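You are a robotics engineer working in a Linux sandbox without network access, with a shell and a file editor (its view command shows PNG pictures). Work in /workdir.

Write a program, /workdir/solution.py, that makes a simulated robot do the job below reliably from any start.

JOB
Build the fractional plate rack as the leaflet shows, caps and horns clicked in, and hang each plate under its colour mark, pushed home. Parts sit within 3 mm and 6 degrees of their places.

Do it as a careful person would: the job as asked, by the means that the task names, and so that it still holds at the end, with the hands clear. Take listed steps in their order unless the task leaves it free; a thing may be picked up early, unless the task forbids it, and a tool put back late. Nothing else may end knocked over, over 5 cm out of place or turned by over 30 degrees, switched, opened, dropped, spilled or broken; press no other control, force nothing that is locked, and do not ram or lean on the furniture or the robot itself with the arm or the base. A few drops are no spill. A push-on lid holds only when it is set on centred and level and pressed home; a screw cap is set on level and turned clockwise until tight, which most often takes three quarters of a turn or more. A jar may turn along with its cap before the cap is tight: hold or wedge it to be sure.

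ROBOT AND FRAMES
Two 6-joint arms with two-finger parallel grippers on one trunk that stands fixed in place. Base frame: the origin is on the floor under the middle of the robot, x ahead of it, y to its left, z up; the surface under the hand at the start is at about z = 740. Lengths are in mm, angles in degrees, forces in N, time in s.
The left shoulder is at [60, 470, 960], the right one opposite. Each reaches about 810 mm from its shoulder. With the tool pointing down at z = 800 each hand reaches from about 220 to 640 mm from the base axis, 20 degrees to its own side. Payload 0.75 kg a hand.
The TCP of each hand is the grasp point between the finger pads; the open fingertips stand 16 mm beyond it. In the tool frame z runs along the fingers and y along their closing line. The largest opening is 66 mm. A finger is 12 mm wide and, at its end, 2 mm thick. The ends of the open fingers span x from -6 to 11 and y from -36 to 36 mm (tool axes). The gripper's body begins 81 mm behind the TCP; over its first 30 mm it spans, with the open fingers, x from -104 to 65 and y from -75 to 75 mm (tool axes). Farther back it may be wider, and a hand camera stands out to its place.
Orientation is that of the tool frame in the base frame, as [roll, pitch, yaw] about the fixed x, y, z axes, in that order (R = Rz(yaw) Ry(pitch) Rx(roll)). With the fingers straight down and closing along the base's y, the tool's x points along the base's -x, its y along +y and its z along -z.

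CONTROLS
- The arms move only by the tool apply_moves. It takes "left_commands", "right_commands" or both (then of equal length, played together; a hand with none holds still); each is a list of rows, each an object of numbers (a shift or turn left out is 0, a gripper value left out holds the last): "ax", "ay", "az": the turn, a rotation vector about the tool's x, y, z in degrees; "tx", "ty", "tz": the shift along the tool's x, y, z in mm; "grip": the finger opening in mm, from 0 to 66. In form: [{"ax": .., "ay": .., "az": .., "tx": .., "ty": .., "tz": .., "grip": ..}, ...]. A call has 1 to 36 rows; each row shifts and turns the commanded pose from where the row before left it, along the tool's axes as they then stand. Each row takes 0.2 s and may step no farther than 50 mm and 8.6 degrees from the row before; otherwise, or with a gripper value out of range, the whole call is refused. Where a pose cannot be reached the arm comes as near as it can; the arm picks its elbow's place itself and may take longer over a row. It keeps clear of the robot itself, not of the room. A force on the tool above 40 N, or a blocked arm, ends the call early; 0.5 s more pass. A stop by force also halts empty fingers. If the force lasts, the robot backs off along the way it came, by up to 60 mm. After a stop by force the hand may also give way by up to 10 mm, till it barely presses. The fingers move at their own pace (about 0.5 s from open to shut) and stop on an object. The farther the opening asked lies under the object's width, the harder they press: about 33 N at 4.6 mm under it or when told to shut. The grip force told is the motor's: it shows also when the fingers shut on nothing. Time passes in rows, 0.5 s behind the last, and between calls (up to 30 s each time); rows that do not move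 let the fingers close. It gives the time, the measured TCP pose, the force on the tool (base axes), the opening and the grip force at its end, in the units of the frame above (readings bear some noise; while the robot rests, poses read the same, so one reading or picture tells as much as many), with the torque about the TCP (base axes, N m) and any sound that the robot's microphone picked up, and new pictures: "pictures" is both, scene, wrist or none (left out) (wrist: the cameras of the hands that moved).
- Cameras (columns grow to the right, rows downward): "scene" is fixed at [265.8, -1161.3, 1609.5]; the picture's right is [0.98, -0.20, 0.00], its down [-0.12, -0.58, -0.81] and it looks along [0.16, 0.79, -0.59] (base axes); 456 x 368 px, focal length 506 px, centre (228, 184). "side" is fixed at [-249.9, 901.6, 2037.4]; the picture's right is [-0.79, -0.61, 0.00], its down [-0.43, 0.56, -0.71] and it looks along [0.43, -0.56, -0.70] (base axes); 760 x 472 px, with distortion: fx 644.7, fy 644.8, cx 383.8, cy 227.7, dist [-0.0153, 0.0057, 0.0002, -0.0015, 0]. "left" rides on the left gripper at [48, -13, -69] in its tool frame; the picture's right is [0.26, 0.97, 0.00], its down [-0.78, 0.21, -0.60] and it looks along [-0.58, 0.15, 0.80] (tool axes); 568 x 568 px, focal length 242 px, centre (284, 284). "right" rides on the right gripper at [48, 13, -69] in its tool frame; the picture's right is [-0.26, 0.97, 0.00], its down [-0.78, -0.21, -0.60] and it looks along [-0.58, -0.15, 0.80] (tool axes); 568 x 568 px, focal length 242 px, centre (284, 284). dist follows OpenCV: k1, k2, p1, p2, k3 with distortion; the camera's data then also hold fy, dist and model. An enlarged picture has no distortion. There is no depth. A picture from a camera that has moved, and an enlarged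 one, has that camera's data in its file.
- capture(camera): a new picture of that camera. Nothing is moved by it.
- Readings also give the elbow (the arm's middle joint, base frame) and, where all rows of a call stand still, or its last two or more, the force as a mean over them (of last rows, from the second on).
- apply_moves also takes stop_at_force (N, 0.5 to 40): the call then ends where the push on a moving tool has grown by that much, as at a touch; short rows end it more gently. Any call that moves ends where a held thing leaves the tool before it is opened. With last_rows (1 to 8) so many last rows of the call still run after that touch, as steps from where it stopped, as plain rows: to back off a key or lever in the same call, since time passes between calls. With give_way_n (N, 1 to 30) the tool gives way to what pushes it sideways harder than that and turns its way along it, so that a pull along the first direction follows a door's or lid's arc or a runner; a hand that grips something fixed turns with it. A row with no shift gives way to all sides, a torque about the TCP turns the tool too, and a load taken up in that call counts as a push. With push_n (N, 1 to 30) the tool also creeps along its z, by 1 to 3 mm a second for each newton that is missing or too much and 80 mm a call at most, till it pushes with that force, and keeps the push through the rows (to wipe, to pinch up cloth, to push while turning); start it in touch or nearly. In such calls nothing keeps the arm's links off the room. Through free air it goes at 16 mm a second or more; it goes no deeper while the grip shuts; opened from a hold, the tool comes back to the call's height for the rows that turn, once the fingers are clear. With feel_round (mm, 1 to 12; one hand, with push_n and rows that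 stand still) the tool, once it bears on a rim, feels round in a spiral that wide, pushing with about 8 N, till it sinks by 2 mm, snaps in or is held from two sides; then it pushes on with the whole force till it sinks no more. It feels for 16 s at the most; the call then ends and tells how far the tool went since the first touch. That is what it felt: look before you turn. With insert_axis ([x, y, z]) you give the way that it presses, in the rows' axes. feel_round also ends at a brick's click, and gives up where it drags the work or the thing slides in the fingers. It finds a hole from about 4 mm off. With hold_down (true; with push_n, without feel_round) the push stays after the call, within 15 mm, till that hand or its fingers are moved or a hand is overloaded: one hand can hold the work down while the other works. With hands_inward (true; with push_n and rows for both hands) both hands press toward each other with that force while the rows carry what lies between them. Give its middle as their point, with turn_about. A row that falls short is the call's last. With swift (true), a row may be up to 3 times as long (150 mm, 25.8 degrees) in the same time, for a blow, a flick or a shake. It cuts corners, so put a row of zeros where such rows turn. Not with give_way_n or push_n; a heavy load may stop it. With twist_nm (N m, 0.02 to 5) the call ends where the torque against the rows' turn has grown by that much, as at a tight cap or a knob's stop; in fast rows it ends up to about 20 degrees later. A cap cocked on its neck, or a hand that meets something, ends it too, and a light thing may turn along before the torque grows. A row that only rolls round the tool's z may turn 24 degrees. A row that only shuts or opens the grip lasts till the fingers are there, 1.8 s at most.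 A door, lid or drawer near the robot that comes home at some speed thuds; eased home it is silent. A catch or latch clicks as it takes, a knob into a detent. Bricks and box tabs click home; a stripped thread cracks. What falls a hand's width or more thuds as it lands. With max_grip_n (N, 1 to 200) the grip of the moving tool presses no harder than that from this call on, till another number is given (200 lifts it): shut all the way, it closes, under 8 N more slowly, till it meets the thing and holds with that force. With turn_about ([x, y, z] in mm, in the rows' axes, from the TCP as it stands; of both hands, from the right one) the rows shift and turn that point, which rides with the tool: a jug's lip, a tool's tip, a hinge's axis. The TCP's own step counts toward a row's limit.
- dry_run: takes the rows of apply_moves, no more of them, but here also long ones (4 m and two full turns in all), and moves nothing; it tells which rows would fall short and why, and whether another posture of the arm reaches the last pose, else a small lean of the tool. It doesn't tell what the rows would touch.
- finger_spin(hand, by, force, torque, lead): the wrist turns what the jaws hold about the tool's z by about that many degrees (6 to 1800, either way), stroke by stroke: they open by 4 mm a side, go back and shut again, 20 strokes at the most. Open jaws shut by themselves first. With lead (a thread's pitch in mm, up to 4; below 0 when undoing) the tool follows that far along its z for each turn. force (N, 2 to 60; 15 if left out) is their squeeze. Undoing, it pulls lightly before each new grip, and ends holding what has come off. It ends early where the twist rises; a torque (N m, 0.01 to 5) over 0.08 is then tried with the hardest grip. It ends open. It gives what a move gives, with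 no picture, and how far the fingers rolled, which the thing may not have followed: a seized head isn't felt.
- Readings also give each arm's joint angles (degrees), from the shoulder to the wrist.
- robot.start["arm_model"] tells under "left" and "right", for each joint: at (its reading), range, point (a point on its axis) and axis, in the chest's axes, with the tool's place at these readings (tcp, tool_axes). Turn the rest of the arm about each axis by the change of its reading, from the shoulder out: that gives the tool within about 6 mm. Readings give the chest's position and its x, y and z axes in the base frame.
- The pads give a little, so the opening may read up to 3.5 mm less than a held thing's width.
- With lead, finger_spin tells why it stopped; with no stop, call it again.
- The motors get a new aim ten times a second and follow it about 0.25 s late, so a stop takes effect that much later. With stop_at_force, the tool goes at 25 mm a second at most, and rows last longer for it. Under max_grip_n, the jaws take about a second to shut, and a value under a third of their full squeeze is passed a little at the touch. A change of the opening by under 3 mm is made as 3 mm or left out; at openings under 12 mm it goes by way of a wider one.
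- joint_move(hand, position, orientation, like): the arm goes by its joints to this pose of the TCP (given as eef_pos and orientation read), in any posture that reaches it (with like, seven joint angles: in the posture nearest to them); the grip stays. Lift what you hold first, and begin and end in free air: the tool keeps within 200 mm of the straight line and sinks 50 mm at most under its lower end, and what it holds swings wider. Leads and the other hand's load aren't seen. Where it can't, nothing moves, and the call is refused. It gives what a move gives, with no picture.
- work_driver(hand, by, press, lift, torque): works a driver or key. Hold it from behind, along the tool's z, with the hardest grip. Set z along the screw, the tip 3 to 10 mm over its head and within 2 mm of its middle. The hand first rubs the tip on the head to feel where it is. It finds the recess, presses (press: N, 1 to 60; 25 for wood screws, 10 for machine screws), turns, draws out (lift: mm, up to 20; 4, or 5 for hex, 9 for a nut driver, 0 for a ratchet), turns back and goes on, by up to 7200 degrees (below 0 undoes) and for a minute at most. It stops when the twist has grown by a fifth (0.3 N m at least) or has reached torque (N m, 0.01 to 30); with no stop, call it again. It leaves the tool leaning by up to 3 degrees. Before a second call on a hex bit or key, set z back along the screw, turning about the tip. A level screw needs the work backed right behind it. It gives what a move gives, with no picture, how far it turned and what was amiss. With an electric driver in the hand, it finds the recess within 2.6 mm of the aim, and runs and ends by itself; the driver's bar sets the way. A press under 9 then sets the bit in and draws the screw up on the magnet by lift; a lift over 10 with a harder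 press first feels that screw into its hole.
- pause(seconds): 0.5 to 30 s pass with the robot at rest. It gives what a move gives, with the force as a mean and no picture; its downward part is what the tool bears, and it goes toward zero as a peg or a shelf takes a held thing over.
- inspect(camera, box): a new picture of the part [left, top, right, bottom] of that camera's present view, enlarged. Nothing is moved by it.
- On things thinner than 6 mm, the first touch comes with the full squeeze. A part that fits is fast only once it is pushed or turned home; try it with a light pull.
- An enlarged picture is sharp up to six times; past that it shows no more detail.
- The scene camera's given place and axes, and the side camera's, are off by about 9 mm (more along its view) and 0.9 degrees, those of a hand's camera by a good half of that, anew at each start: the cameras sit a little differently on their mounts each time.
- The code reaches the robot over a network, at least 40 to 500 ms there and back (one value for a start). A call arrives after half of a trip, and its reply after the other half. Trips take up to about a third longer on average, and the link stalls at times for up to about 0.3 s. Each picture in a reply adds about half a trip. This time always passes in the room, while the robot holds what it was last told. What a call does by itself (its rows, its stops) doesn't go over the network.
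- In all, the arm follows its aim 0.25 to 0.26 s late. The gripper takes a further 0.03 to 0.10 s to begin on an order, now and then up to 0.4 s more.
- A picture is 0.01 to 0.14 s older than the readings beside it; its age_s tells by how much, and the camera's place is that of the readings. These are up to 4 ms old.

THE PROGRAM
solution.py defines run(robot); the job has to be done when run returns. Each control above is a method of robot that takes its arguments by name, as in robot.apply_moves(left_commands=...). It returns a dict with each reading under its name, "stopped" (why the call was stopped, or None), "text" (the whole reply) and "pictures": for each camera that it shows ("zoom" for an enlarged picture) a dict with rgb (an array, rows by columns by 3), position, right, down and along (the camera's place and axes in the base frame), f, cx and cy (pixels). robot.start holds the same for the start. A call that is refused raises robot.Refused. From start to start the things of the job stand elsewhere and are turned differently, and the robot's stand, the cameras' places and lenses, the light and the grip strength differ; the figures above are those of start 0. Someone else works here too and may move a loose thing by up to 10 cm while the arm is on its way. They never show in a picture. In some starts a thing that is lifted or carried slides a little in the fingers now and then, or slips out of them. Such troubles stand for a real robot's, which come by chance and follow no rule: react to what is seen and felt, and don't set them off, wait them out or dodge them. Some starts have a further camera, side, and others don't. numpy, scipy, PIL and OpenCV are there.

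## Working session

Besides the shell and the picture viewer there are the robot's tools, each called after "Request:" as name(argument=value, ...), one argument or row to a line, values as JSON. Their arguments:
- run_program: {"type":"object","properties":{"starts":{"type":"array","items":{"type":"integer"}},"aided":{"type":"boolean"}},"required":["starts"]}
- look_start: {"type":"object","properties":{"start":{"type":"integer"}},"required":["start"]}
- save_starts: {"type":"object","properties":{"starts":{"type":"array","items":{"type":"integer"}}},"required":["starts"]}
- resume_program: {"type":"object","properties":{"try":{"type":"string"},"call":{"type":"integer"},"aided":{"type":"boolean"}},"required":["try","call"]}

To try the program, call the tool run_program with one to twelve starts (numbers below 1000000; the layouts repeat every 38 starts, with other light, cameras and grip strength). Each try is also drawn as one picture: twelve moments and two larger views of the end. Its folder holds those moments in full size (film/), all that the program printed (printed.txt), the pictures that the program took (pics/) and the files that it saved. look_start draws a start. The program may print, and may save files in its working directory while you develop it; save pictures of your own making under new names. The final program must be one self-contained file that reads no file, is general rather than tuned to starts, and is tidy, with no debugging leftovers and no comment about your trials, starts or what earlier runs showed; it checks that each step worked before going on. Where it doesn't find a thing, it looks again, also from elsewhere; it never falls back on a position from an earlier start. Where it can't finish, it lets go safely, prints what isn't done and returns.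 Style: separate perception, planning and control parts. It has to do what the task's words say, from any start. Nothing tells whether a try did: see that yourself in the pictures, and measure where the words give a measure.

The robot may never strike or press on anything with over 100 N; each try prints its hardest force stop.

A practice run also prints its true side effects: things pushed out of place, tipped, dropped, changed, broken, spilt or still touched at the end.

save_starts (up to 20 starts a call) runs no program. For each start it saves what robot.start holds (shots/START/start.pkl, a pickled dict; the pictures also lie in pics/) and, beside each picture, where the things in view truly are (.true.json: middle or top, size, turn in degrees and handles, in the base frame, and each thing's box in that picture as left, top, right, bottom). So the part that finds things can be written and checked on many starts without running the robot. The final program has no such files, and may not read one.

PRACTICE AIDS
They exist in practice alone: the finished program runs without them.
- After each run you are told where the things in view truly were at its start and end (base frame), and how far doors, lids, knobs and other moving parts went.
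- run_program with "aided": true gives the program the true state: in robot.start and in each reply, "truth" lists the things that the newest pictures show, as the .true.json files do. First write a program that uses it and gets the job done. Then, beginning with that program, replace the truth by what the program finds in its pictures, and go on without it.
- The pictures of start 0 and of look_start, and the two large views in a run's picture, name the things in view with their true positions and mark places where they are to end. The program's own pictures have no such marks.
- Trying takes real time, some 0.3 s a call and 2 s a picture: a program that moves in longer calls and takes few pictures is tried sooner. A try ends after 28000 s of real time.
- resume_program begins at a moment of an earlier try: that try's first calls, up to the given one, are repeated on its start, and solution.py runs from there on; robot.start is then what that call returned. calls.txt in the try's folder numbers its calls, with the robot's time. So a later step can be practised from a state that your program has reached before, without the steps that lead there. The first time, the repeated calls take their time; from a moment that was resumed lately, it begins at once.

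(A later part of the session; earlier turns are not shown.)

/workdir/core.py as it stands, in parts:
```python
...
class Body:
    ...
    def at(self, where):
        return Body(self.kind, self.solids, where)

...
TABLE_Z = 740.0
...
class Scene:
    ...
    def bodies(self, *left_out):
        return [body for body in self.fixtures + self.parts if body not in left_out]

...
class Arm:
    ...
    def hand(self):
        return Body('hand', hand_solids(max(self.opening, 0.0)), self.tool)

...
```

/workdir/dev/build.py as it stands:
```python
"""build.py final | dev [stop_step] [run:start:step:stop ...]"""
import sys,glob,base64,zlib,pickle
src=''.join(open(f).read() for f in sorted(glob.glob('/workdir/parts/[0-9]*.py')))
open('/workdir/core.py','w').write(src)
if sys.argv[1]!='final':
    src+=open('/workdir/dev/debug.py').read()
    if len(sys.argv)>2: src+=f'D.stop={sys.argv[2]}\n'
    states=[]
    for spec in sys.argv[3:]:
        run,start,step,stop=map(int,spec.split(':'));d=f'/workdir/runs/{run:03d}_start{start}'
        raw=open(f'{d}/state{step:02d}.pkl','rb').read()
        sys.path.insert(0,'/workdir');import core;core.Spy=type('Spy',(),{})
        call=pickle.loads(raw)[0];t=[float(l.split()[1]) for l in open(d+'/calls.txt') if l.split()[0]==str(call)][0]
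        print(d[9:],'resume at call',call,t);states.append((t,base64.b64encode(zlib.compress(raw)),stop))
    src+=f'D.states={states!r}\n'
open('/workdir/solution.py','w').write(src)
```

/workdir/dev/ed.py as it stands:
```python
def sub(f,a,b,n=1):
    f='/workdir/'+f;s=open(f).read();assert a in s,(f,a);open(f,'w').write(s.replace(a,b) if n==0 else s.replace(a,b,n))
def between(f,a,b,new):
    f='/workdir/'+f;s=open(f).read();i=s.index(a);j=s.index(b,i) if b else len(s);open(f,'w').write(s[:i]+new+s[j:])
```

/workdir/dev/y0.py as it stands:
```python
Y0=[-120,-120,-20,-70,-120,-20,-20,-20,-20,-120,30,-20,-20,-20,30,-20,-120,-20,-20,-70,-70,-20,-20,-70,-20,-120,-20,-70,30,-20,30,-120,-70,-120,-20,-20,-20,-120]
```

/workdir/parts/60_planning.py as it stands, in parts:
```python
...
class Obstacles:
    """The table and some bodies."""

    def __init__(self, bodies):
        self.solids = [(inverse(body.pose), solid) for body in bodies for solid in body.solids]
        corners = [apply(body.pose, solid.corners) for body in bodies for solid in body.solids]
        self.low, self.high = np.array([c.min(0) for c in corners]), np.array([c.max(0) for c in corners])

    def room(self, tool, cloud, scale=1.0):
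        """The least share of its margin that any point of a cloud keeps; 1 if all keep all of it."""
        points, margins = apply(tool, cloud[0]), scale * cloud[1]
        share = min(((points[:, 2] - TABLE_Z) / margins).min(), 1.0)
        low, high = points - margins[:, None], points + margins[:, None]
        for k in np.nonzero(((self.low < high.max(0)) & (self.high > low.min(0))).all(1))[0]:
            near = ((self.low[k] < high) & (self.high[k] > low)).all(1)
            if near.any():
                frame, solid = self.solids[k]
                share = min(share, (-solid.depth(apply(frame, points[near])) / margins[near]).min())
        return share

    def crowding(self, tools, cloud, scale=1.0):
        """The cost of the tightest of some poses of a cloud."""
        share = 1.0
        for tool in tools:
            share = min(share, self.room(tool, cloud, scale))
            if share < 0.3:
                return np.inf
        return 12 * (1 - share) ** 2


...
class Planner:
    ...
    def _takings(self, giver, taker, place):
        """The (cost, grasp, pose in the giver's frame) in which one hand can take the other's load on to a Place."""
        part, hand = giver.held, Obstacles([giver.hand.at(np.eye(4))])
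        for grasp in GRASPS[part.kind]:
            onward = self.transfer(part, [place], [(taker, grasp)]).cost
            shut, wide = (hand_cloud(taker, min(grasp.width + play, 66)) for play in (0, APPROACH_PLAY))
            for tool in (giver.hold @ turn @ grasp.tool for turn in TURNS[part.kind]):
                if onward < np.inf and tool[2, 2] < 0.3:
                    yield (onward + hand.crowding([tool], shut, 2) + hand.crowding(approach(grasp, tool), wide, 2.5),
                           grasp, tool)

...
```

```bash
cd /workdir && cat > /tmp/e1.py <<'E'
from ed import *
f='parts/60_planning.py'
sub(f,'''    """The table and some bodies."""

    def __init__(self, bodies):
''','''    """Some bodies, and the table or another floor."""

    def __init__(self, bodies, floor=TABLE_Z):
        self.floor = floor
''')
sub(f,"share = min(((points[:, 2] - TABLE_Z) / margins).min(), 1.0)","share = min(((points[:, 2] - self.floor) / margins).min(), 1.0)")
sub(f,"Obstacles([giver.hand.at(np.eye(4))])","Obstacles([giver.hand.at(np.eye(4))], floor=-np.inf)")
E
./py /tmp/e1.py && ./py dev/build.py dev 19 && time UPTO=9 ./py dev/plan.py 2 10 26 3
```

```text
start 2 -20
  2 0 panel 10.2 r w12 37,37,59,-73z0.1,0.6,-0.8 80,47,41,-85z0.1,0.6,-0.8 0s
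  2 1 cap 0.2 r w30 114,0,38,87z0.0,0.0,-1.0 69,0,61,-27z0.0,0.0,-1.0 STOPOVER [300.   0. 751.] 0.0 r w30 69,0,61,-27z0.0,-0.0,-1.0 > 0.1 l w30 81,-7,46,33z0.0,-0.2,-1.0 70,-9,66,59z0.0,-0.2,-1.0 1s
  2 2 cap 0.3 r w30 92,0,50,97z0.0,0.0,-1.0 70,0,72,-56z0.0,0.0,-1.0 0s
  2 3 horn 3.1 r w47 92,-11,31,25z0.3,0.0,-0.9 89,-21,44,59z0.3,0.0,-0.9 BRACE 9.7 [-68.  30.  15.] 85,-31,24,20z0.2,-0.5,-0.9 gap50 3s
  2 4 horn 0.0 r w47 67,0,64,5z0.0,0.0,-1.0 HANDOVER 110,106,53,46z0.0,1.0,-0.3 > 2.8 l w47 89,-31,34,37z0.2,-0.7,-0.7 > 1.2 l w47 96,84,55,59z0.9,0.1,-0.5 BRACE 10.0 [-68. -30.  13.] 83,4,36,46z0.2,0.3,-1.0 gap32 5s
  2 5 horn 3.1 r w47 81,-14,38,34z0.3,0.0,-0.9 68,-13,47,60z0.3,0.2,-0.9 BRACE 6.7 [-68. 150.  13.] 100,-10,28,-79z0.2,-0.3,-1.0 gap64 3s
  2 6 bumper 0.6 r w8 117,0,46,-80z0.0,0.0,-1.0 56,37,47,-63z0.0,0.6,-0.8 PRESS 0.4 l 86,41,44,10z0.6,0.0,-0.8 0s
  2 7 bumper 0.2 r w8 108,0,50,-81z0.0,0.0,-1.0 66,17,58,-53z0.0,0.3,-0.9 PRESS 0.4 r 65,-37,54,-14z0.6,0.0,-0.8 0s
  2 8 bumper 0.2 r w8 99,0,54,-82z0.0,0.0,-1.0 72,0,70,-48z0.0,0.0,-1.0 PRESS 0.5 r 95,-44,39,-9z0.6,0.0,-0.8 0s
start 10 30
  10 0 panel 8.1 l w12 35,-37,60,72z0.1,-0.6,-0.8 79,-47,41,84z0.1,-0.6,-0.8 0s
  10 1 cap 0.0 r w30 117,0,37,-9z0.0,0.0,-1.0 69,0,61,-27z0.0,0.0,-1.0 STOPOVER [300.   0. 751.] 0.0 r w30 69,0,61,-27z0.0,0.0,-1.0 > 0.0 l w30 69,0,61,27z0.0,0.0,-1.0 72,0,71,57z0.0,0.0,-1.0 1s
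  10 2 cap 0.3 r w30 104,15,41,-85z-0.0,0.2,-1.0 68,9,67,-58z0.0,0.2,-1.0 0s
  10 3 horn 2.8 r w47 93,-44,32,59z0.5,-0.2,-0.9 85,-35,44,76z0.5,0.0,-0.9 BRACE 9.8 [-68.   0.  16.] 98,-92,24,83z0.2,-0.7,-0.7 gap55 3s
  10 4 horn 0.0 r w47 67,11,63,2z0.0,0.2,-1.0 HANDOVER 110,106,53,46z0.0,1.0,-0.3 > 3.0 l w47 89,-31,34,37z0.2,-0.7,-0.7 > 1.4 l w47 108,92,52,51z0.9,0.1,-0.5 BRACE 10.0 [-68. -30.  13.] 70,2,42,52z0.2,0.3,-1.0 gap32 5s
  10 5 horn 0.3 r w47 59,33,61,0z0.0,0.5,-0.9 HANDOVER 110,106,53,46z0.0,1.0,-0.3 > 2.7 l w47 89,-31,34,37z0.2,-0.7,-0.7 > 1.1 l w47 85,81,53,57z0.9,-0.0,-0.5 BRACE 6.5 [ -68. -150.   14.] 98,46,35,-48z0.0,0.5,-0.9 gap70 4s
  10 6 bumper 2.2 r w8 115,0,47,-74z-0.0,-0.0,-1.0 48,49,43,110z0.0,0.8,-0.6 PRESS 0.5 l 97,45,38,9z0.6,0.0,-0.8 1s
  10 7 bumper 0.2 r w8 106,0,51,-74z0.0,0.0,-1.0 64,27,51,-59z0.0,0.5,-0.9 PRESS 0.4 l 68,37,52,14z0.6,0.0,-0.8 0s
  10 8 bumper 0.1 r w8 97,0,55,-75z0.0,0.0,-1.0 71,8,63,-51z0.0,0.2,-1.0 PRESS 0.4 r 83,-41,45,-11z0.6,0.0,-0.8 0s
start 26 -20
  26 0 panel 11.2 r w12 36,22,59,-62z0.2,0.5,-0.9 77,26,39,-65z0.2,0.5,-0.9 0s
  26 1 cap 0.0 r w30 92,0,50,19z0.0,0.0,-1.0 69,0,61,-27z0.0,0.0,-1.0 STOPOVER [300.   0. 751.] 0.0 r w30 69,0,61,-27z-0.0,-0.0,-1.0 > 0.1 l w30 81,-7,46,33z0.0,-0.2,-1.0 70,-9,66,59z0.0,-0.2,-1.0 1s
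  26 2 cap 1.6 r w30 59,-19,37,35z0.5,-0.1,-0.9 89,35,53,-87z0.0,0.5,-0.9 0s
  26 3 horn 3.1 r w47 92,-11,31,25z0.3,0.0,-0.9 89,-21,44,59z0.3,0.0,-0.9 BRACE 9.7 [-68.  30.  15.] 85,-31,24,20z0.2,-0.5,-0.9 gap50 3s
  26 4 horn 0.0 r w47 67,0,64,5z0.0,0.0,-1.0 HANDOVER 110,106,53,46z0.0,1.0,-0.3 > 2.8 l w47 89,-31,34,37z0.2,-0.7,-0.7 > 1.2 l w47 96,84,55,59z0.9,0.1,-0.5 BRACE 10.0 [-68. -30.  13.] 83,4,36,46z0.2,0.3,-1.0 gap32 5s
  26 5 horn 3.1 r w47 81,-14,38,34z0.3,0.0,-0.9 68,-13,47,60z0.3,0.2,-0.9 BRACE 6.7 [-68. 150.  13.] 100,-10,28,-79z0.2,-0.3,-1.0 gap64 3s
  26 6 bumper 0.6 r w8 117,0,46,-80z0.0,0.0,-1.0 56,37,47,-63z0.0,0.6,-0.8 PRESS 0.4 l 86,41,44,10z0.6,0.0,-0.8 0s
  26 7 bumper 0.2 r w8 108,0,50,-81z0.0,0.0,-1.0 66,17,58,-53z0.0,0.3,-0.9 PRESS 0.4 r 65,-37,54,-14z0.6,0.0,-0.8 0s
  26 8 bumper 0.2 r w8 99,0,54,-82z0.0,0.0,-1.0 72,0,70,-48z0.0,0.0,-1.0 PRESS 0.5 r 95,-44,39,-9z0.6,0.0,-0.8 0s
start 3 -70
  3 0 panel 4.3 r w12 38,26,64,-68z0.1,0.5,-0.9 80,31,45,-73z0.1,0.5,-0.9 0s
  3 1 cap 8.0 r w30 117,72,54,-148z-0.2,0.7,-0.6 37,46,51,-67z0.0,0.8,-0.6 0s
  3 2 cap 0.5 r w30 140,7,34,16z-0.2,-0.0,-1.0 73,-9,76,-55z-0.0,-0.2,-1.0 0s
  3 3 horn 3.2 r w47 87,-12,34,28z0.3,0.0,-0.9 97,-21,39,55z0.3,0.0,-0.9 BRACE 9.2 [-68.  30.  15.] 73,-21,29,7z0.2,-0.5,-0.9 gap47 3s
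  3 4 horn 0.0 r w47 68,0,63,0z0.0,0.0,-1.0 HANDOVER 110,106,53,46z0.0,1.0,-0.3 > 2.7 l w47 89,-31,34,37z0.2,-0.7,-0.7 > 1.1 l w47 88,83,52,55z0.9,-0.0,-0.5 BRACE 3.5 [  0. 167. 121.] 48,65,46,49z0.0,0.9,-0.5 gap34 6s
  3 5 horn 3.2 r w47 96,-7,29,16z0.3,0.0,-0.9 83,-13,39,59z0.3,0.2,-0.9 BRACE 6.4 [-68. 150.  13.] 91,-6,32,-87z0.2,-0.3,-1.0 gap65 2s
  3 6 bumper 0.3 r w8 117,25,51,60z0.0,0.3,-0.9 60,26,53,-57z0.0,0.5,-0.9 PRESS 0.4 l 72,38,50,13z0.6,0.0,-0.8 0s
  3 7 bumper 0.2 r w8 108,24,54,63z0.0,0.3,-0.9 67,8,65,-50z0.0,0.2,-1.0 PRESS 0.4 r 80,-40,46,-11z0.6,0.0,-0.8 0s
  3 8 bumper 0.2 r w8 99,23,58,66z0.0,0.3,-0.9 83,0,65,-53z0.0,0.0,-1.0 PRESS 0.5 r 105,-48,33,-8z0.6,0.0,-0.8 0s
real	0m53.327s
user	0m53.255s
sys	0m0.048s
```

Request:
run_program(
  starts=[2,10,101,102,103,105],
  aided=true,
)

```text
start 2: the program ran to its end; ended at 415 s after 232 calls; force stops 0; side effects: pr horn2 is still touched; picture: runs/027_start2/film.png
truly, at the start (base frame, mm): plywood back panel middle [595.0, -20.0, 796.0], turned -90.0 degrees; rubber bumper middle [415.0, -412.0, 779.0], turned -90.0 degrees; orange eighth-kilo plate middle [415.0, 243.0, 788.0], turned -90.0 degrees; orange eighth-kilo plate middle [487.0, 243.0, 788.0], turned -90.0 degrees; orange eighth-kilo plate middle [451.0, 363.0, 788.0], turned -90.0 degrees; orange eighth-kilo plate middle [523.0, 363.0, 788.0], turned -90.0 degrees; rubber bumper middle [451.0, -412.0, 779.0], turned -90.0 degrees; teal quarter-kilo plate middle [451.0, 242.0, 792.0], turned -90.0 degrees; teal quarter-kilo plate middle [559.0, 242.0, 792.0], turned -90.0 degrees; teal quarter-kilo plate middle [415.0, 362.0, 792.0], turned -90.0 degrees; teal quarter-kilo plate middle [559.0,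 362.0, 792.0], turned -90.0 degrees; rubber bumper middle [487.0, -411.0, 779.0], turned -90.0 degrees; white half-kilo plate middle [523.0, 242.0, 796.0], turned -90.0 degrees; white half-kilo plate middle [487.0, 362.0, 796.0], turned -90.0 degrees; channel cap middle [327.0, -202.0, 747.0], turned 48.0 degrees; channel cap middle [484.0, -283.0, 747.0], turned 16.0 degrees
truly, at the end (base frame, mm): plywood back panel middle [490.0, -19.0, 802.0], turned -90.0 degrees; rubber bumper middle [415.0, -412.0, 779.0], turned -90.0 degrees; orange eighth-kilo plate middle [415.0, 243.0, 788.0], turned -90.0 degrees; orange eighth-kilo plate middle [487.0, 243.0, 788.0], turned -90.0 degrees; orange eighth-kilo plate middle [451.0, 363.0, 788.0], turned -90.0 degrees; orange eighth-kilo plate middle [523.0, 363.0, 788.0], turned -90.0 degrees; rubber bumper middle [451.0, -412.0, 779.0], turned -90.0 degrees; teal quarter-kilo plate middle [451.0, 242.0, 792.0], turned -90.0 degrees; teal quarter-kilo plate middle [559.0, 242.0, 792.0], turned -90.0 degrees; teal quarter-kilo plate middle [415.0, 362.0, 792.0], turned -90.0 degrees; teal quarter-kilo plate middle [559.0, 362.0, 792.0], turned -90.0 degrees; rubber bumper middle [487.0, -411.0, 779.0], turned -90.0 degrees; white half-kilo plate middle [523.0, 242.0, 796.0], turned -90.0 degrees; white half-kilo plate middle [487.0, 362.0, 796.0], turned -90.0 degrees; channel cap middle [490.0, -187.0, 850.0], turned 90.0 degrees; channel cap middle [490.0, 147.0, 850.0], turned 90.0 degrees
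CRASH Trouble('the horn under the orange mark could not be put in') 232

start 10: the program ran to its end; ended at 374 s after 246 calls; force stops 0; side effects: pr horn2 is still touched; picture: runs/027_start10/film.png
truly, at the start (base frame, mm): plywood back panel middle [595.0, 30.0, 796.0], turned -90.0 degrees; rubber bumper middle [415.0, -362.0, 779.0], turned -90.0 degrees; orange eighth-kilo plate middle [415.0, 293.0, 788.0], turned -90.0 degrees; orange eighth-kilo plate middle [487.0, 293.0, 788.0], turned -90.0 degrees; orange eighth-kilo plate middle [451.0, 413.0, 788.0], turned -90.0 degrees; orange eighth-kilo plate middle [523.0, 413.0, 788.0], turned -90.0 degrees; rubber bumper middle [451.0, -362.0, 779.0], turned -90.0 degrees; teal quarter-kilo plate middle [451.0, 292.0, 792.0], turned -90.0 degrees; teal quarter-kilo plate middle [559.0, 292.0, 792.0], turned -90.0 degrees; teal quarter-kilo plate middle [415.0, 412.0, 792.0], turned -90.0 degrees; teal quarter-kilo plate middle [559.0, 412.0, 792.0], turned -90.0 degrees; rubber bumper middle [487.0, -361.0, 779.0], turned -90.0 degrees; white half-kilo plate middle [523.0, 292.0, 796.0], turned -90.0 degrees; white half-kilo plate middle [487.0, 412.0, 796.0], turned -90.0 degrees; channel cap middle [325.0, -221.0, 747.0], turned 142.0 degrees; channel cap middle [429.0, -254.0, 747.0], turned -170.0 degrees
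truly, at the end (base frame, mm): plywood back panel middle [490.0, 31.0, 802.0], turned -90.0 degrees; rubber bumper middle [415.0, -362.0, 779.0], turned -90.0 degrees; orange eighth-kilo plate middle [415.0, 293.0, 788.0], turned -90.0 degrees; orange eighth-kilo plate middle [487.0, 293.0, 788.0], turned -90.0 degrees; orange eighth-kilo plate middle [451.0, 413.0, 788.0], turned -90.0 degrees; orange eighth-kilo plate middle [523.0, 413.0, 788.0], turned -90.0 degrees; rubber bumper middle [451.0, -362.0, 779.0], turned -90.0 degrees; teal quarter-kilo plate middle [451.0, 292.0, 792.0], turned -90.0 degrees; teal quarter-kilo plate middle [559.0, 292.0, 792.0], turned -90.0 degrees; teal quarter-kilo plate middle [415.0, 412.0, 792.0], turned -90.0 degrees; teal quarter-kilo plate middle [559.0, 412.0, 792.0], turned -90.0 degrees; rubber bumper middle [487.0, -361.0, 779.0], turned -90.0 degrees; white half-kilo plate middle [523.0, 292.0, 796.0], turned -90.0 degrees; white half-kilo plate middle [487.0, 412.0, 796.0], turned -90.0 degrees; channel cap middle [490.0, -137.0, 850.0], turned -89.0 degrees; channel cap middle [490.0, 197.0, 850.0], turned -91.0 degrees
CRASH Trouble('the horn under the orange mark could not be put in') 246

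start 101: the program ran to its end; ended at 1213 s after 758 calls; force stops 3, the hardest at 50 N; side effects: none; picture: runs/027_start101/film.png
truly, at the start (base frame, mm): plywood back panel middle [595.0, -120.0, 796.0], turned -90.0 degrees; rubber bumper middle [415.0, -512.0, 779.0], turned -90.0 degrees; orange eighth-kilo plate middle [415.0, 143.0, 788.0], turned -90.0 degrees; orange eighth-kilo plate middle [487.0, 143.0, 788.0], turned -90.0 degrees; orange eighth-kilo plate middle [451.0, 263.0, 788.0], turned -90.0 degrees; orange eighth-kilo plate middle [523.0, 263.0, 788.0], turned -90.0 degrees; rubber bumper middle [451.0, -512.0, 779.0], turned -90.0 degrees; teal quarter-kilo plate middle [451.0, 142.0, 792.0], turned -90.0 degrees; teal quarter-kilo plate middle [559.0, 142.0, 792.0], turned -90.0 degrees; teal quarter-kilo plate middle [415.0, 262.0, 792.0], turned -90.0 degrees; teal quarter-kilo plate middle [559.0, 262.0, 792.0], turned -90.0 degrees; rubber bumper middle [487.0, -511.0, 779.0], turned -90.0 degrees; white half-kilo plate middle [523.0, 142.0, 796.0], turned -90.0 degrees; white half-kilo plate middle [487.0, 262.0, 796.0], turned -90.0 degrees; channel cap middle [357.0, -139.0, 747.0], turned 72.0 degrees; channel cap middle [603.0, -607.0, 747.0], turned -62.0 degrees
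truly, at the end (base frame, mm): plywood back panel middle [491.0, -119.0, 802.0], turned -90.0 degrees; rubber bumper middle [480.0, -7.0, 807.0], turned 91.0 degrees; orange eighth-kilo plate middle [474.0, -7.0, 806.0], turned -90.0 degrees; orange eighth-kilo plate middle [462.0, -8.0, 806.0], turned -90.0 degrees; orange eighth-kilo plate middle [470.0, -8.0, 806.0], turned -90.0 degrees; orange eighth-kilo plate middle [466.0, -7.0, 806.0], turned -90.0 degrees; rubber bumper middle [481.0, -119.0, 807.0], turned 90.0 degrees; teal quarter-kilo plate middle [474.0, -119.0, 806.0], turned -90.0 degrees; teal quarter-kilo plate middle [455.0, -120.0, 806.0], turned 88.0 degrees; teal quarter-kilo plate middle [467.0, -120.0, 806.0], turned -90.0 degrees; teal quarter-kilo plate middle [461.0, -120.0, 806.0], turned -90.0 degrees; rubber bumper middle [481.0, -231.0, 807.0], turned 91.0 degrees; white half-kilo plate middle [462.0, -231.0, 806.0], turned -90.0 degrees; white half-kilo plate middle [472.0, -231.0, 806.0], turned 65.0 degrees; channel cap middle [451.0, 359.0, 747.0], turned -2.0 degrees; channel cap middle [491.0, -287.0, 850.0], turned 90.0 degrees

start 102: the program ran to its end; ended at 371 s after 259 calls; force stops 0; side effects: pr horn2 is still touched; picture: runs/027_start102/film.png
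truly, at the start (base frame, mm): plywood back panel middle [595.0, -20.0, 796.0], turned -90.0 degrees; rubber bumper middle [415.0, -412.0, 779.0], turned -90.0 degrees; orange eighth-kilo plate middle [415.0, 243.0, 788.0], turned -90.0 degrees; orange eighth-kilo plate middle [487.0, 243.0, 788.0], turned -90.0 degrees; orange eighth-kilo plate middle [451.0, 363.0, 788.0], turned -90.0 degrees; orange eighth-kilo plate middle [523.0, 363.0, 788.0], turned -90.0 degrees; rubber bumper middle [451.0, -412.0, 779.0], turned -90.0 degrees; teal quarter-kilo plate middle [451.0, 242.0, 792.0], turned -90.0 degrees; teal quarter-kilo plate middle [559.0, 242.0, 792.0], turned -90.0 degrees; teal quarter-kilo plate middle [415.0, 362.0, 792.0], turned -90.0 degrees; teal quarter-kilo plate middle [559.0, 362.0, 792.0], turned -90.0 degrees; rubber bumper middle [487.0, -411.0, 779.0], turned -90.0 degrees; white half-kilo plate middle [523.0, 242.0, 796.0], turned -90.0 degrees; white half-kilo plate middle [487.0, 362.0, 796.0], turned -90.0 degrees; channel cap middle [485.0, -299.0, 747.0], turned -87.0 degrees; channel cap middle [705.0, -382.0, 747.0], turned 79.0 degrees
truly, at the end (base frame, mm): plywood back panel middle [490.0, -19.0, 802.0], turned -90.0 degrees; rubber bumper middle [415.0, -412.0, 779.0], turned -90.0 degrees; orange eighth-kilo plate middle [415.0, 243.0, 788.0], turned -90.0 degrees; orange eighth-kilo plate middle [487.0, 243.0, 788.0], turned -90.0 degrees; orange eighth-kilo plate middle [451.0, 363.0, 788.0], turned -90.0 degrees; orange eighth-kilo plate middle [523.0, 363.0, 788.0], turned -90.0 degrees; rubber bumper middle [451.0, -412.0, 779.0], turned -90.0 degrees; teal quarter-kilo plate middle [451.0, 242.0, 792.0],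 turned -90.0 degrees; teal quarter-kilo plate middle [559.0, 242.0, 792.0], turned -90.0 degrees; teal quarter-kilo plate middle [415.0, 362.0, 792.0], turned -90.0 degrees; teal quarter-kilo plate middle [559.0, 362.0, 792.0], turned -90.0 degrees; rubber bumper middle [487.0, -411.0, 779.0], turned -90.0 degrees; white half-kilo plate middle [523.0, 242.0, 796.0], turned -90.0 degrees; white half-kilo plate middle [487.0, 362.0, 796.0], turned -90.0 degrees; channel cap middle [490.0, 147.0, 850.0], turned -91.0 degrees; channel cap middle [490.0, -187.0, 850.0], turned 90.0 degrees
CRASH Trouble('the horn under the orange mark could not be put in') 259

start 103: the program ran to its end; ended at 448 s after 274 calls; force stops 0; side effects: pr horn1 is still touched; picture: runs/027_start103/film.png
truly, at the start (base frame, mm): plywood back panel middle [558.0, -70.0, 790.0], turned -92.0 degrees; rubber bumper middle [415.0, -462.0, 779.0], turned -90.0 degrees; orange eighth-kilo plate middle [415.0, 193.0, 788.0], turned -90.0 degrees; orange eighth-kilo plate middle [487.0, 193.0, 788.0], turned -90.0 degrees; orange eighth-kilo plate middle [451.0, 313.0, 788.0], turned -90.0 degrees; orange eighth-kilo plate middle [523.0, 313.0, 788.0], turned -90.0 degrees; rubber bumper middle [451.0, -462.0, 779.0], turned -90.0 degrees; teal quarter-kilo plate middle [451.0, 192.0, 792.0], turned -90.0 degrees; teal quarter-kilo plate middle [559.0, 192.0, 792.0], turned -90.0 degrees; teal quarter-kilo plate middle [415.0, 312.0, 792.0], turned -90.0 degrees; teal quarter-kilo plate middle [559.0, 312.0, 792.0], turned -90.0 degrees; rubber bumper middle [487.0, -462.0, 779.0], turned -90.0 degrees; white half-kilo plate middle [523.0, 192.0, 796.0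], turned -90.0 degrees; white half-kilo plate middle [487.0, 312.0, 796.0], turned -90.0 degrees; channel cap middle [341.0, -28.0, 747.0], turned 128.0 degrees; channel cap middle [670.0, -249.0, 747.0], turned 106.0 degrees
truly, at the end (base frame, mm): plywood back panel middle [490.0, -70.0, 802.0], turned -90.0 degrees; rubber bumper middle [415.0, -462.0, 779.0], turned -90.0 degrees; orange eighth-kilo plate middle [415.0, 193.0, 788.0], turned -90.0 degrees; orange eighth-kilo plate middle [487.0, 193.0, 788.0], turned -90.0 degrees; orange eighth-kilo plate middle [451.0, 313.0, 788.0], turned -90.0 degrees; orange eighth-kilo plate middle [523.0, 313.0, 788.0], turned -90.0 degrees; rubber bumper middle [451.0, -462.0, 779.0], turned -90.0 degrees; teal quarter-kilo plate middle [451.0, 192.0, 792.0], turned -90.0 degrees; teal quarter-kilo plate middle [559.0, 192.0, 792.0], turned -90.0 degrees; teal quarter-kilo plate middle [415.0, 312.0, 792.0], turned -90.0 degrees; teal quarter-kilo plate middle [559.0, 312.0, 792.0], turned -90.0 degrees; rubber bumper middle [487.0, -462.0, 779.0], turned -90.0 degrees; white half-kilo plate middle [523.0, 192.0, 796.0], turned -90.0 degrees; white half-kilo plate middle [487.0, 312.0, 796.0], turned -90.0 degrees; channel cap middle [490.0, 97.0, 850.0], turned 90.0 degrees; channel cap middle [490.0, -237.0, 850.0], turned 90.0 degrees
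CRASH Trouble('the horn under the teal mark could not be put in') 274

start 105: the program ran to its end; ended at 1101 s after 711 calls; force stops 0; side effects: none; picture: runs/027_start105/film.png
truly, at the start (base frame, mm): plywood back panel middle [595.0, -20.0, 796.0], turned -90.0 degrees; rubber bumper middle [415.0, -412.0, 779.0], turned -90.0 degrees; orange eighth-kilo plate middle [415.0, 243.0, 788.0], turned -90.0 degrees; orange eighth-kilo plate middle [487.0, 243.0, 788.0], turned -90.0 degrees; orange eighth-kilo plate middle [451.0, 363.0, 788.0], turned -90.0 degrees; orange eighth-kilo plate middle [523.0, 363.0, 788.0], turned -90.0 degrees; rubber bumper middle [451.0, -412.0, 779.0], turned -90.0 degrees; teal quarter-kilo plate middle [451.0, 242.0, 792.0], turned -90.0 degrees; teal quarter-kilo plate middle [559.0, 242.0, 792.0], turned -90.0 degrees; teal quarter-kilo plate middle [415.0, 362.0, 792.0], turned -90.0 degrees; teal quarter-kilo plate middle [559.0, 362.0, 792.0], turned -90.0 degrees; rubber bumper middle [487.0, -411.0, 779.0], turned -90.0 degrees; white half-kilo plate middle [523.0, 242.0, 796.0], turned -90.0 degrees; white half-kilo plate middle [487.0, 362.0, 796.0], turned -90.0 degrees; channel cap middle [395.0, -283.0, 747.0], turned -71.0 degrees; channel cap middle [330.0, 31.0, 747.0], turned -12.0 degrees
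truly, at the end (base frame, mm): plywood back panel middle [491.0, -20.0, 802.0], turned -90.0 degrees; rubber bumper middle [480.0, 93.0, 807.0], turned 92.0 degrees; orange eighth-kilo plate middle [474.0, 92.0, 806.0], turned -90.0 degrees; orange eighth-kilo plate middle [470.0, 92.0, 806.0], turned -90.0 degrees; orange eighth-kilo plate middle [466.0, 92.0, 806.0], turned -90.0 degrees; orange eighth-kilo plate middle [462.0, 92.0, 806.0], turned -90.0 degrees; rubber bumper middle [481.0, -20.0, 807.0], turned 91.0 degrees; teal quarter-kilo plate middle [474.0, -20.0, 806.0], turned -90.0 degrees; teal quarter-kilo plate middle [468.0, -20.0, 806.0], turned -90.0 degrees; teal quarter-kilo plate middle [456.0, -20.0, 806.0], turned 90.0 degrees; teal quarter-kilo plate middle [462.0, -20.0, 806.0], turned -90.0 degrees; rubber bumper middle [482.0, -132.0, 807.0], turned 91.0 degrees; white half-kilo plate middle [473.0, -132.0, 806.0], turned -90.0 degrees; white half-kilo plate middle [463.0, -132.0, 806.0], turned -90.0 degrees; channel cap middle [492.0, -187.0, 850.0], turned -89.0 degrees; channel cap middle [490.0, 147.0, 850.0], turned -91.0 degrees
```

```bash
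cd /workdir && for s in 2 10 101 102 103 105; do echo "## $s"; grep -E '^(the |orange|teal|white|core)|TEXT|search' runs/027_start$s/log.txt | grep -v 'heard: snap' | cut -c1-220 | head -30; done
```

```text
## 2
[14 5s] search for panel [([105, 0, 56], -90.0, 90)]
[14 5s] search panel True
[18 5s] search for cap [([-163, -182, 7], 48.0, 0), ([-6, -263, 7], 16.0, 0)]
[20 5s] search cap True
[24 5s] search for cap [([-163, -182, 7], 48.0, 0), ([-6, -263, 7], 16.0, 0)]
[26 5s] search cap True
the horn under the orange mark: there is no free way for the right arm
the horn under the orange mark: there is no free way for the right arm
the horn under the orange mark: there is no free way for the right arm
the horn under the orange mark: there is no free way for the right arm
the horn under the orange mark: there is no free way for the right arm
the horn under the orange mark: there is no free way for the right arm
the horn under the orange mark: there is no free way for the right arm
the horn under the orange mark: there is no free way for the right arm
core.Trouble: the horn under the orange mark could not be put in
## 10
[14 6s] search for panel [([105, 0, 56], -90.0, 90)]
[14 6s] search panel True
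[18 6s] search for cap [([-165, -251, 7], 142.0, 0), ([-61, -284, 7], -170.0, 0)]
[20 6s] search cap True
[24 6s] search for cap [([-165, -251, 7], 142.0, 0), ([-61, -284, 7], -170.0, 0)]
[26 6s] search cap True
[35 45s]    TEXT stopped in row 4 (left hand): the held thing left the tool; the commanded pose is now the measured one
the panel: the panel has slipped from the fingers
the horn under the orange mark: there is no free way for the right arm
the horn under the orange mark: there is no free way for the right arm
the horn under the orange mark: there is no free way for the right arm
the horn under the orange mark: there is no free way for the right arm
the horn under the orange mark: there is no free way for the right arm
the horn under the orange mark: there is no free way for the right arm
the horn under the orange mark: there is no free way for the right arm
the horn under the orange mark: there is no free way for the right arm
core.Trouble: the horn under the orange mark could not be put in
## 101
[14 4s] search for panel [([105, 0, 56], -90.0, 90)]
[14 4s] search panel True
[18 4s] search for cap [([-133, -19, 7], 72.0, 0), ([113, -487, 7], -62.0, 0)]
[20 4s] search cap True
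[24 4s] search for cap [([-133, -19, 7], 72.0, 0), ([113, -487, 7], -62.0, 0)]
[28 4s] search cap True
[165 261s]    TEXT heard: pop
the horn under the teal mark: the fingers did not close on the horn
the horn under the teal mark: the fingers did not close on the horn
the horn under the teal mark: the fingers did not close on the horn
[224 344s]    TEXT heard: thud
the horn under the teal mark: there is no free way for the left arm
the horn under the teal mark: there is no free way for the left arm
the horn under the teal mark: there is no free way for the left arm
the horn under the teal mark: there is no free way for the left arm
[373 582s]    TEXT stopped in row 6 (right hand): the force on the tool passed its limit at 48 N (the readings are from after the stop); the commanded pose is now the measured one
the bumper under the white mark: the right arm has met something
[688 1107s]    TEXT stopped in row 4 (right hand): the force on the tool passed its limit at 49 N (the readings are from after the stop); the commanded pose is now the measured one
white plate 1: the right arm has met something
[699 1116s]    TEXT stopped in row 5 (right hand): the force on the tool passed its limit at 50 N (the readings are from after the stop); the commanded pose is now the measured one
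white plate 1: the right arm has met something
## 102
[14 4s] search for panel [([105, 0, 56], -90.0, 90)]
[14 4s] search panel True
[18 4s] search for cap [([-5, -279, 7], -87.0, 0), ([215, -362, 7], 79.0, 0)]
[20 4s] search cap True
[24 4s] search for cap [([-5, -279, 7], -87.0, 0), ([215, -362, 7], 79.0, 0)]
[26 4s] search cap True
the horn under the orange mark: there is no free way for the right arm
the horn under the orange mark: there is no free way for the right arm
the horn under the orange mark: there is no free way for the right arm
the horn under the orange mark: there is no free way for the right arm
the horn under the orange mark: there is no free way for the right arm
the horn under the orange mark: there is no free way for the right arm
the horn under the orange mark: there is no free way for the right arm
the horn under the orange mark: there is no free way for the right arm
core.Trouble: the horn under the orange mark could not be put in
## 103
[14 5s] search for panel [([68, 0, 50], -92.0, 90)]
[14 5s] search panel True
[18 5s] search for cap [([-149, 42, 7], 128.0, 0), ([180, -179, 7], 106.0, 0)]
[20 5s] search cap True
[24 5s] search for cap [([-149, 42, 7], 128.0, 0), ([180, -179, 7], 106.0, 0)]
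[32 5s] search cap True
the horn under the teal mark: the fingers did not close on the horn
the horn under the teal mark: there is no free way for the left arm
the horn under the teal mark: there is no free way for the left arm
the horn under the teal mark: there is no free way for the left arm
the horn under the teal mark: there is no free way for the left arm
the horn under the teal mark: there is no free way for the left arm
the horn under the teal mark: there is no free way for the left arm
the horn under the teal mark: there is no free way for the left arm
core.Trouble: the horn under the teal mark could not be put in
## 105
[14 4s] search for panel [([105, 0, 56], -90.0, 90)]
[14 4s] search panel True
[18 4s] search for cap [([-95, -263, 7], -71.0, 0), ([-160, 51, 7], -12.0, 0)]
[20 4s] search cap True
[24 4s] search for cap [([-95, -263, 7], -71.0, 0), ([-160, 51, 7], -12.0, 0)]
[26 4s] search cap True
the left cap: the cap is no longer where it was
[64 66s] search for cap [([-95, -263, 7], -71.0, 0), ([-253, 27, 7], -20.0, 0)]
[66 66s] search cap True
[71 77s]    TEXT left hand out of reach, approached as far as the arm can: row 3 (row 3: the arm would meet the robot's body; short by 3.0 mm and 0.0 degrees)
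[73 78s]    TEXT left hand out of reach, approached as far as the arm can: row 1 (row 1: the arm would meet the robot's body; short by 3.0 mm and 0.0 degrees)
the horn under the white mark: the horn has not clicked in
the horn under the teal mark: the horn is not to be seen in the hand
the horn under the teal mark: the horn has caught on its way in
```

View /workdir/runs/027_start101/film.png

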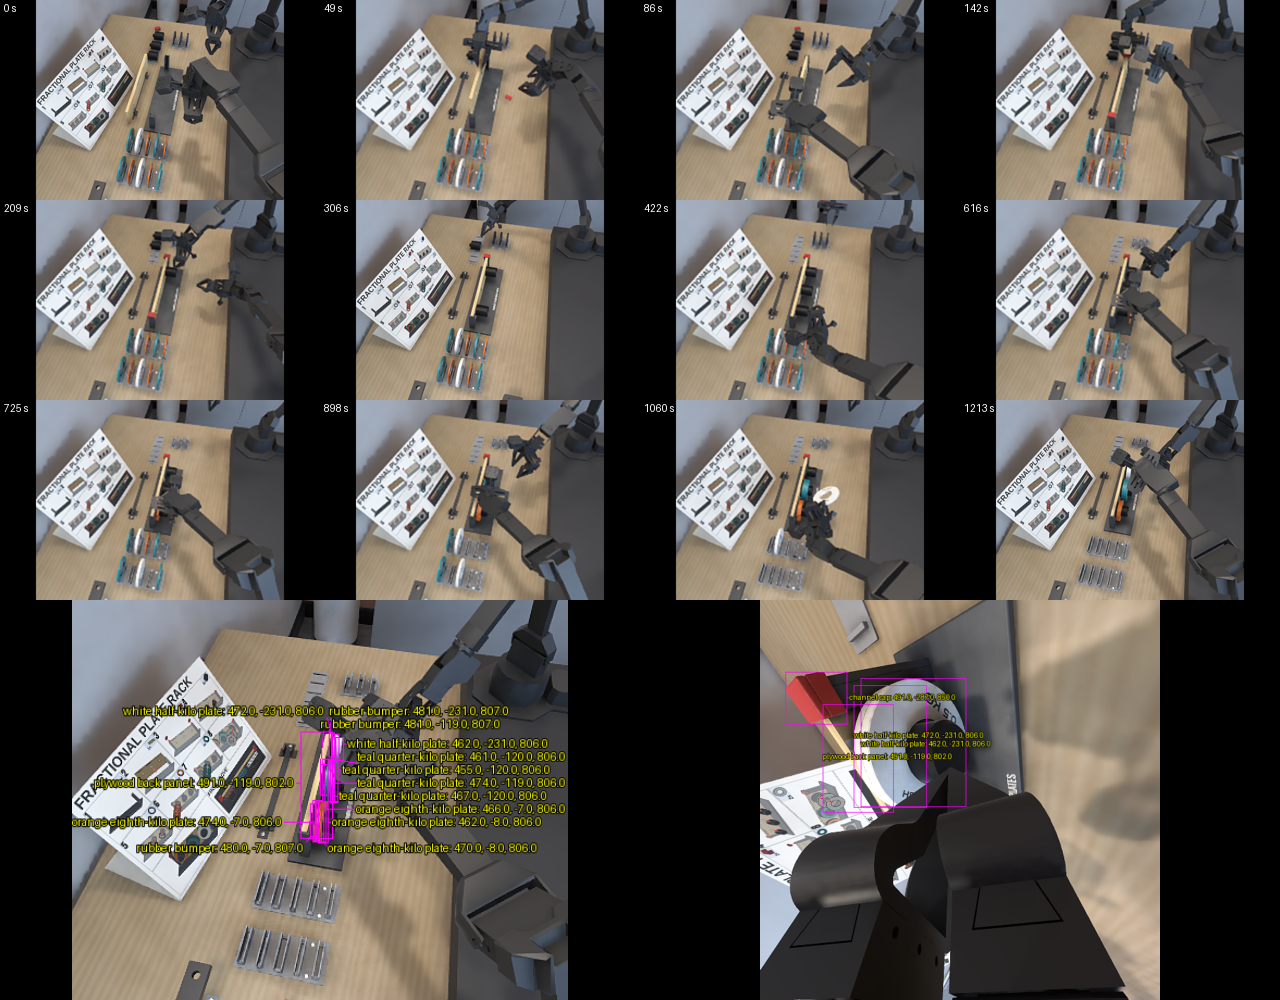

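```bash
cd /workdir && dev/lg 27 140 235 101
```

```text
140 meas horn q0.94/104 d[0.4 -0.3 0. -0. 0.3 0.] at [85.5 -401.2 27.5] r[0. 0.3 0.] 
141 r move 37 err [-1. 2.5 -1.8 0.1 -0.1 0.3] F[-9.1 1. 1.8] g64.8
142 r move 2 err [-1. 0.4 -0.9 0. 0. 0.2] F[-9. 1.5 2.7] g64.8
143 meas horn q0.93/132 d[-0.5 -0.1 0.5 -0. -0. -0.] at [85. -401.3 28.] r[0. 0.2 -0.] 
144 r move 33 err [-0.1 0.1 -0.6 0.2 0.1 -0.2] F[-8.7 0.4 3.8] g64.8
145 r grip 0 -> 46.4 32.5N
146 r move 58 err [-1.1 2. -2.2 0.2 0. 0.7] F[0.2 -0.1 -6.8] g46.4
146 carry 3.1 right w47.0 q[50 45 72 -6 37 54] z[0.3 0.3 -0.9]
147 l move 580 err [-1.1 0.7 -3. -0.9 0.2 0.1] F[6. -0.6 2.2] g65.9
148 r move 533 err [-2.4 1.8 -5.5 -0.8 0.2 0.1] F[0.3 1.7 2.] g46.4
149 l move 425 err [-0.9 0.6 -2.5 0.6 -0.2 -0.2] F[-0.9 7.8 0.9] g65.9
151 meas horn q0.64/387 d[0.7 -0.1 0. 0.5 -0.7 0.7] at [-61.9 112.6 61.5] r[9.6 -0.3 0.7] 
152 r move 16 err [0.8 -2.2 -1.5 -0.3 -0.2 0.2] F[-8.5 -9.3 1.7] g46.4
153 r move 1 err [0.1 -1.6 -0.7 -0.4 0.1 -0.3] F[-9.1 -8.2 0.5] g46.4
154 r move 1 err [0.6 -0.4 -0.1 -0.1 -0. -0.1] F[-8.8 -10.1 0.4] g46.4
154 touch plan left [0. 167. 118.8] [0. -0.7 -0.7] [-1. 0. -0.] q [-33 42 75 -50 48 -2]
155 l move 222 err [-1.4 -0.2 -4.9 0.2 0.6 -0.1] F[-8.5 5.6 2.9] g0.0
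157 l move 11 err [0.2 -1.1 -0.7 0. 0.3 -0.3] F[1.4 -1.4 3.4] g0.0
158 l touch 13 err [0.1 -0.6 2.3 -0. 0.2 -0.2] F[1. -1.7 5.1] g0.0
159 l push 18 moved [0.1 0.1 -0.7 -0.3 0.3 0.3] F[-2.1 0.1 20.] g0.0
160 r touch 13 err [-0.9 1.5 -0.2 0. 0. 0.] F[-9.8 -9.9 2.3] g46.4
161 r push 17 moved [0.4 0.3 0.2 0.1 -0. 0.] F[-7.6 0.9 -2.1] g46.4
162 TEXT heard: snap
162 r push 21 moved [1. -0.4 0.1 0.1 -0. 0.] F[-12.3 -4.7 -3.1] g46.4
163 r push 0 moved [-0.1 -0. 0.1 0.1 -0.1 0.] F[3.2 3.8 -0.6] g46.4
164 l push 0 moved [-0.3 -0.1 0.3 0. 0.3 -0.1] F[-5.5 5.6 0.1] g0.0
165 TEXT heard: pop
165 l move 26 err [-1.5 -0.1 -3.9 0.1 0.5 -0.2] F[0.6 0. -6.] g0.0
167 rack q0.75/793 d[0.4 -0.3 -0. -0. -0. 0.] at [0. 0. 0.] [0. 0. 0.] 
168 r grip 55.0 -> 55.4 0.0N
169 r move 70 err [0.3 1.2 -1.5 -0.1 0. 0.2] F[8.8 9.6 -2.7] g55.4
170 guesses 39@-32.2,68 38@-32.5,68 -11@-40.4,68
170 meas horn q0.88/103 d[-0. 0.7 -0.5 -0. 0. 0.5] at [-32.2 112.7 67.8] r[9.7 0.1 0.5] 
170 === STEP 5 the horn under the teal mark
170 grasp horn 3.1 right w47.0 q[-8 39 101 73 33 -66] z[0.5 0.4 -0.8] q[49 35 91 -39 40 73] z[0.5 0. -0.9]
171 l move 445 err [-0.9 1.1 -1.3 -0.7 0.4 0.2] F[6.4 -0.5 2.3] g0.0
172 r move 462 err [-1. 0.1 -3.7 0.8 0.6 0.1] F[-7. 0.9 2.4] g65.3
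173 meas horn q0.92/104 d[0.2 -0.6 -0.6 -0. 0.3 0.1] at [85.3 -321.5 26.9] r[0. 0.3 0.1] 
174 r move 36 err [-0.5 0.4 -0.9 0.2 0.3 -0.3] F[-7.2 0.5 4.4] g65.3
175 meas horn q0.91/134 d[-0.2 -0.2 -0.1 -0. 0. -0.2] at [85.1 -321.6 26.8] r[0. 0.3 -0.1] 
176 r move 33 err [-0.9 1.1 -0. -0.3 0.2 -0.] F[-9.9 1.2 7.] g65.3
177 r grip 0 -> 50.5 33.0N
178 r grip 65.0 -> 64.0 0.0N
179 r move 70 err [-1.2 1.7 -2.5 0.3 0. 0.2] F[9.4 -1. -5.3] g64.5
the horn under the teal mark: the fingers did not close on the horn
181 rack q0.71/3 d[0. 0. 0. 0. 0. 0.] at [0. 0. 0.] [0. 0. 0.] BAD
185 guesses 58@86.1,26
185 meas horn q0.85/167 d[1. 1. -1.3 -0. 0.9 -0.2] at [86.1 -319.9 26.2] r[0. 0.9 -0.2] 
185 grasp horn 3.0 right w47.0 q[-8 39 101 71 33 -63] z[0.5 0.4 -0.8] q[49 35 91 -39 41 73] z[0.5 0. -0.9]
186 r move 6 err [0.3 0. 1.3 -0.1 -0.3 -0.1] F[-2.2 0.3 -4.7] g64.5
187 meas horn q0.90/103 d[0.1 0.1 -0.2 0. 0.1 0.1] at [86.3 -319.8 26.] r[-0. 1. -0.1] 
188 r move 39 err [-0. -2.1 -1.5 -0.3 0. -0.2] F[-7.1 0.8 2.7] g64.5
189 r move 3 err [-1.4 1. -1. 0.2 0.2 -0.1] F[-7.4 1.3 4.4] g64.5
190 meas horn q0.93/133 d[-0.3 -0.1 0.4 -0. -0.1 -0.2] at [86. -319.9 26.4] r[0. 0.9 -0.2] 
191 r move 32 err [-0.2 -0.3 0.4 0.1 0.4 -0.] F[-8.7 0.7 4.5] g64.5
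192 r grip 0 -> 51.0 33.1N
193 r grip 65.0 -> 64.8 0.1N
194 r move 70 err [0.8 0.6 -2.1 0.3 0.1 0.1] F[8. -1.7 -5.6] g65.1
the horn under the teal mark: the fingers did not close on the horn
196 rack q0.77/3 d[0. 0. 0. 0. 0. 0.] at [0. 0. 0.] [0. 0. 0.] BAD
200 guesses 62@87.1,26
200 meas horn q0.88/162 d[1. -1.2 -0.2 -0. 0.1 -0.1] at [87.1 -321.1 26.] r[-0. 1. -0.3] 
200 grasp horn 3.1 right w47.0 q[-8 39 100 70 33 -62] z[0.5 0.4 -0.8] q[49 36 91 -38 41 73] z[0.5 0. -0.9]
201 r move 2 err [-0.6 -0.5 -0.3 0.1 0.1 0.1] F[8.8 -2.3 -5.9] g65.1
202 meas horn q0.93/103 d[0.1 0. -0.2 -0. 0. -0.] at [87.3 -321.1 25.8] r[-0. 1. -0.3] 
203 r move 38 err [-1. 0.1 0.1 -0. 0. -0.2] F[-7.6 0.9 4.7] g65.1
204 meas horn q0.92/133 d[-1. -0. 0.3 -0. -0.1 -0.1] at [86.3 -321.1 26.1] r[-0. 1. -0.4] 
205 r move 33 err [-0.9 -0.7 0.1 -0.1 0.1 -0.2] F[-12.3 0.1 8.7] g64.8
206 r grip 0 -> 51.0 33.0N
207 r grip 65.0 -> 64.8 0.1N
208 r move 70 err [-1. 1.3 -2.2 0.2 0.3 0.2] F[7.9 -0.8 -6.3] g65.1
the horn under the teal mark: the fingers did not close on the horn
210 rack q0.83/3 d[0. 0. 0. 0. 0. 0.] at [0. 0. 0.] [0. 0. 0.] BAD
214 guesses 58@87.1,26
214 meas horn q0.86/161 d[-0.1 -0.1 -0.3 0. -0.8 0.2] at [87.1 -321.2 25.7] r[-0. 0.3 -0.1] 
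214 grasp horn 3.1 right w47.0 q[4 37 95 -4 30 4] z[0.3 0. -0.9] q[44 33 93 -14 35 53] z[0.3 0.2 -0.9]
215 r move 39 err [-1.1 0. -4.2 0.3 0.8 -0.1] F[-9. -2.5 1.7] g65.1
216 meas horn q0.94/102 d[-0.1 -0.2 -0.2 -0. 0.2 0.1] at [87. -321.3 25.5] r[-0. 0.5 -0.] 
217 r move 34 err [-0.6 0.2 -0.3 -0. 0.1 -0.1] F[-7.7 -1.7 2.8] g65.1
218 meas horn q0.93/128 d[-0.4 0.2 -0.2 0. -0.1 0.] at [86.6 -321.2 25.3] r[-0. 0.4 0.] 
219 r move 35 err [-0.6 1.2 -1.8 0.1 0.2 0.1] F[-9.2 -1. 3.7] g65.1
220 r move 2 err [-0.3 -0. -0. -0. 0.2 -0.2] F[-8.8 -0.6 2.7] g65.1
221 r grip 0 -> 46.2 33.6N
222 r move 59 err [-1.5 -1.2 -1.5 -0.1 0.2 0.2] F[0.3 1.5 -6.8] g46.2
222 carry 3.0 right w47.0 q[44 33 92 -14 35 52] z[0.3 0.2 -0.9]
223 r move 349 err [-1. -3.9 -2.7 -0.8 -0.1 -0.] F[-7.2 -6.6 1.7] g46.2
224 TEXT heard: thud
224 l move 522 err [-1.6 -0.9 -6.1 0.9 -0.1 -0.2] F[-0.1 9.1 0.3] g65.9
226 meas horn q0.69/375 d[0. -0.1 0.4 0.1 -0.5 0.3] at [-60.4 -4.1 67.2] r[9.5 -0.7 0.4] 
227 r move 15 err [0.7 1.4 -0.8 0.2 0. -0.2] F[-7.8 -7. 0.5] g46.2
228 r move 2 err [0.2 -0.7 -1. -0.1 0.2 -0.2] F[-8.3 -7.4 0.4] g46.2
229 r move 2 err [-0.5 0.4 -0.3 -0.2 -0. 0.] F[-7.4 -7.5 1.] g46.2
229 touch plan left [-68. 150. 12.6] [0.2 -0.3 -1.] [-0.7 -0.7 0.1] q [-50 46 79 -3 36 -93]
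230 r move 11 err [0.4 0.9 -0.4 -0.1 0. 0.3] F[8.6 6.6 -6.3] g46.2
the horn under the teal mark: there is no free way for the left arm
232 rack q0.71/927 d[0.3 -0.1 -0. -0. -0. -0.] at [0. 0. 0.] [0. 0. 0.] 
232 carry 2.9 right w47.0 q[44 33 92 -13 36 52] z[0.3 0.2 -0.9]
233 r move 3 err [0.3 -1.1 -0.1 -0.1 0. -0.1] F[6.8 8.1 -5.8] g46.2
235 meas horn q0.68/379 d[0. -0.1 0.1 0.3 -0.3 -0.1] at [-59.7 -1.8 68.6] r[10.2 -0.2 -0.1] 
```

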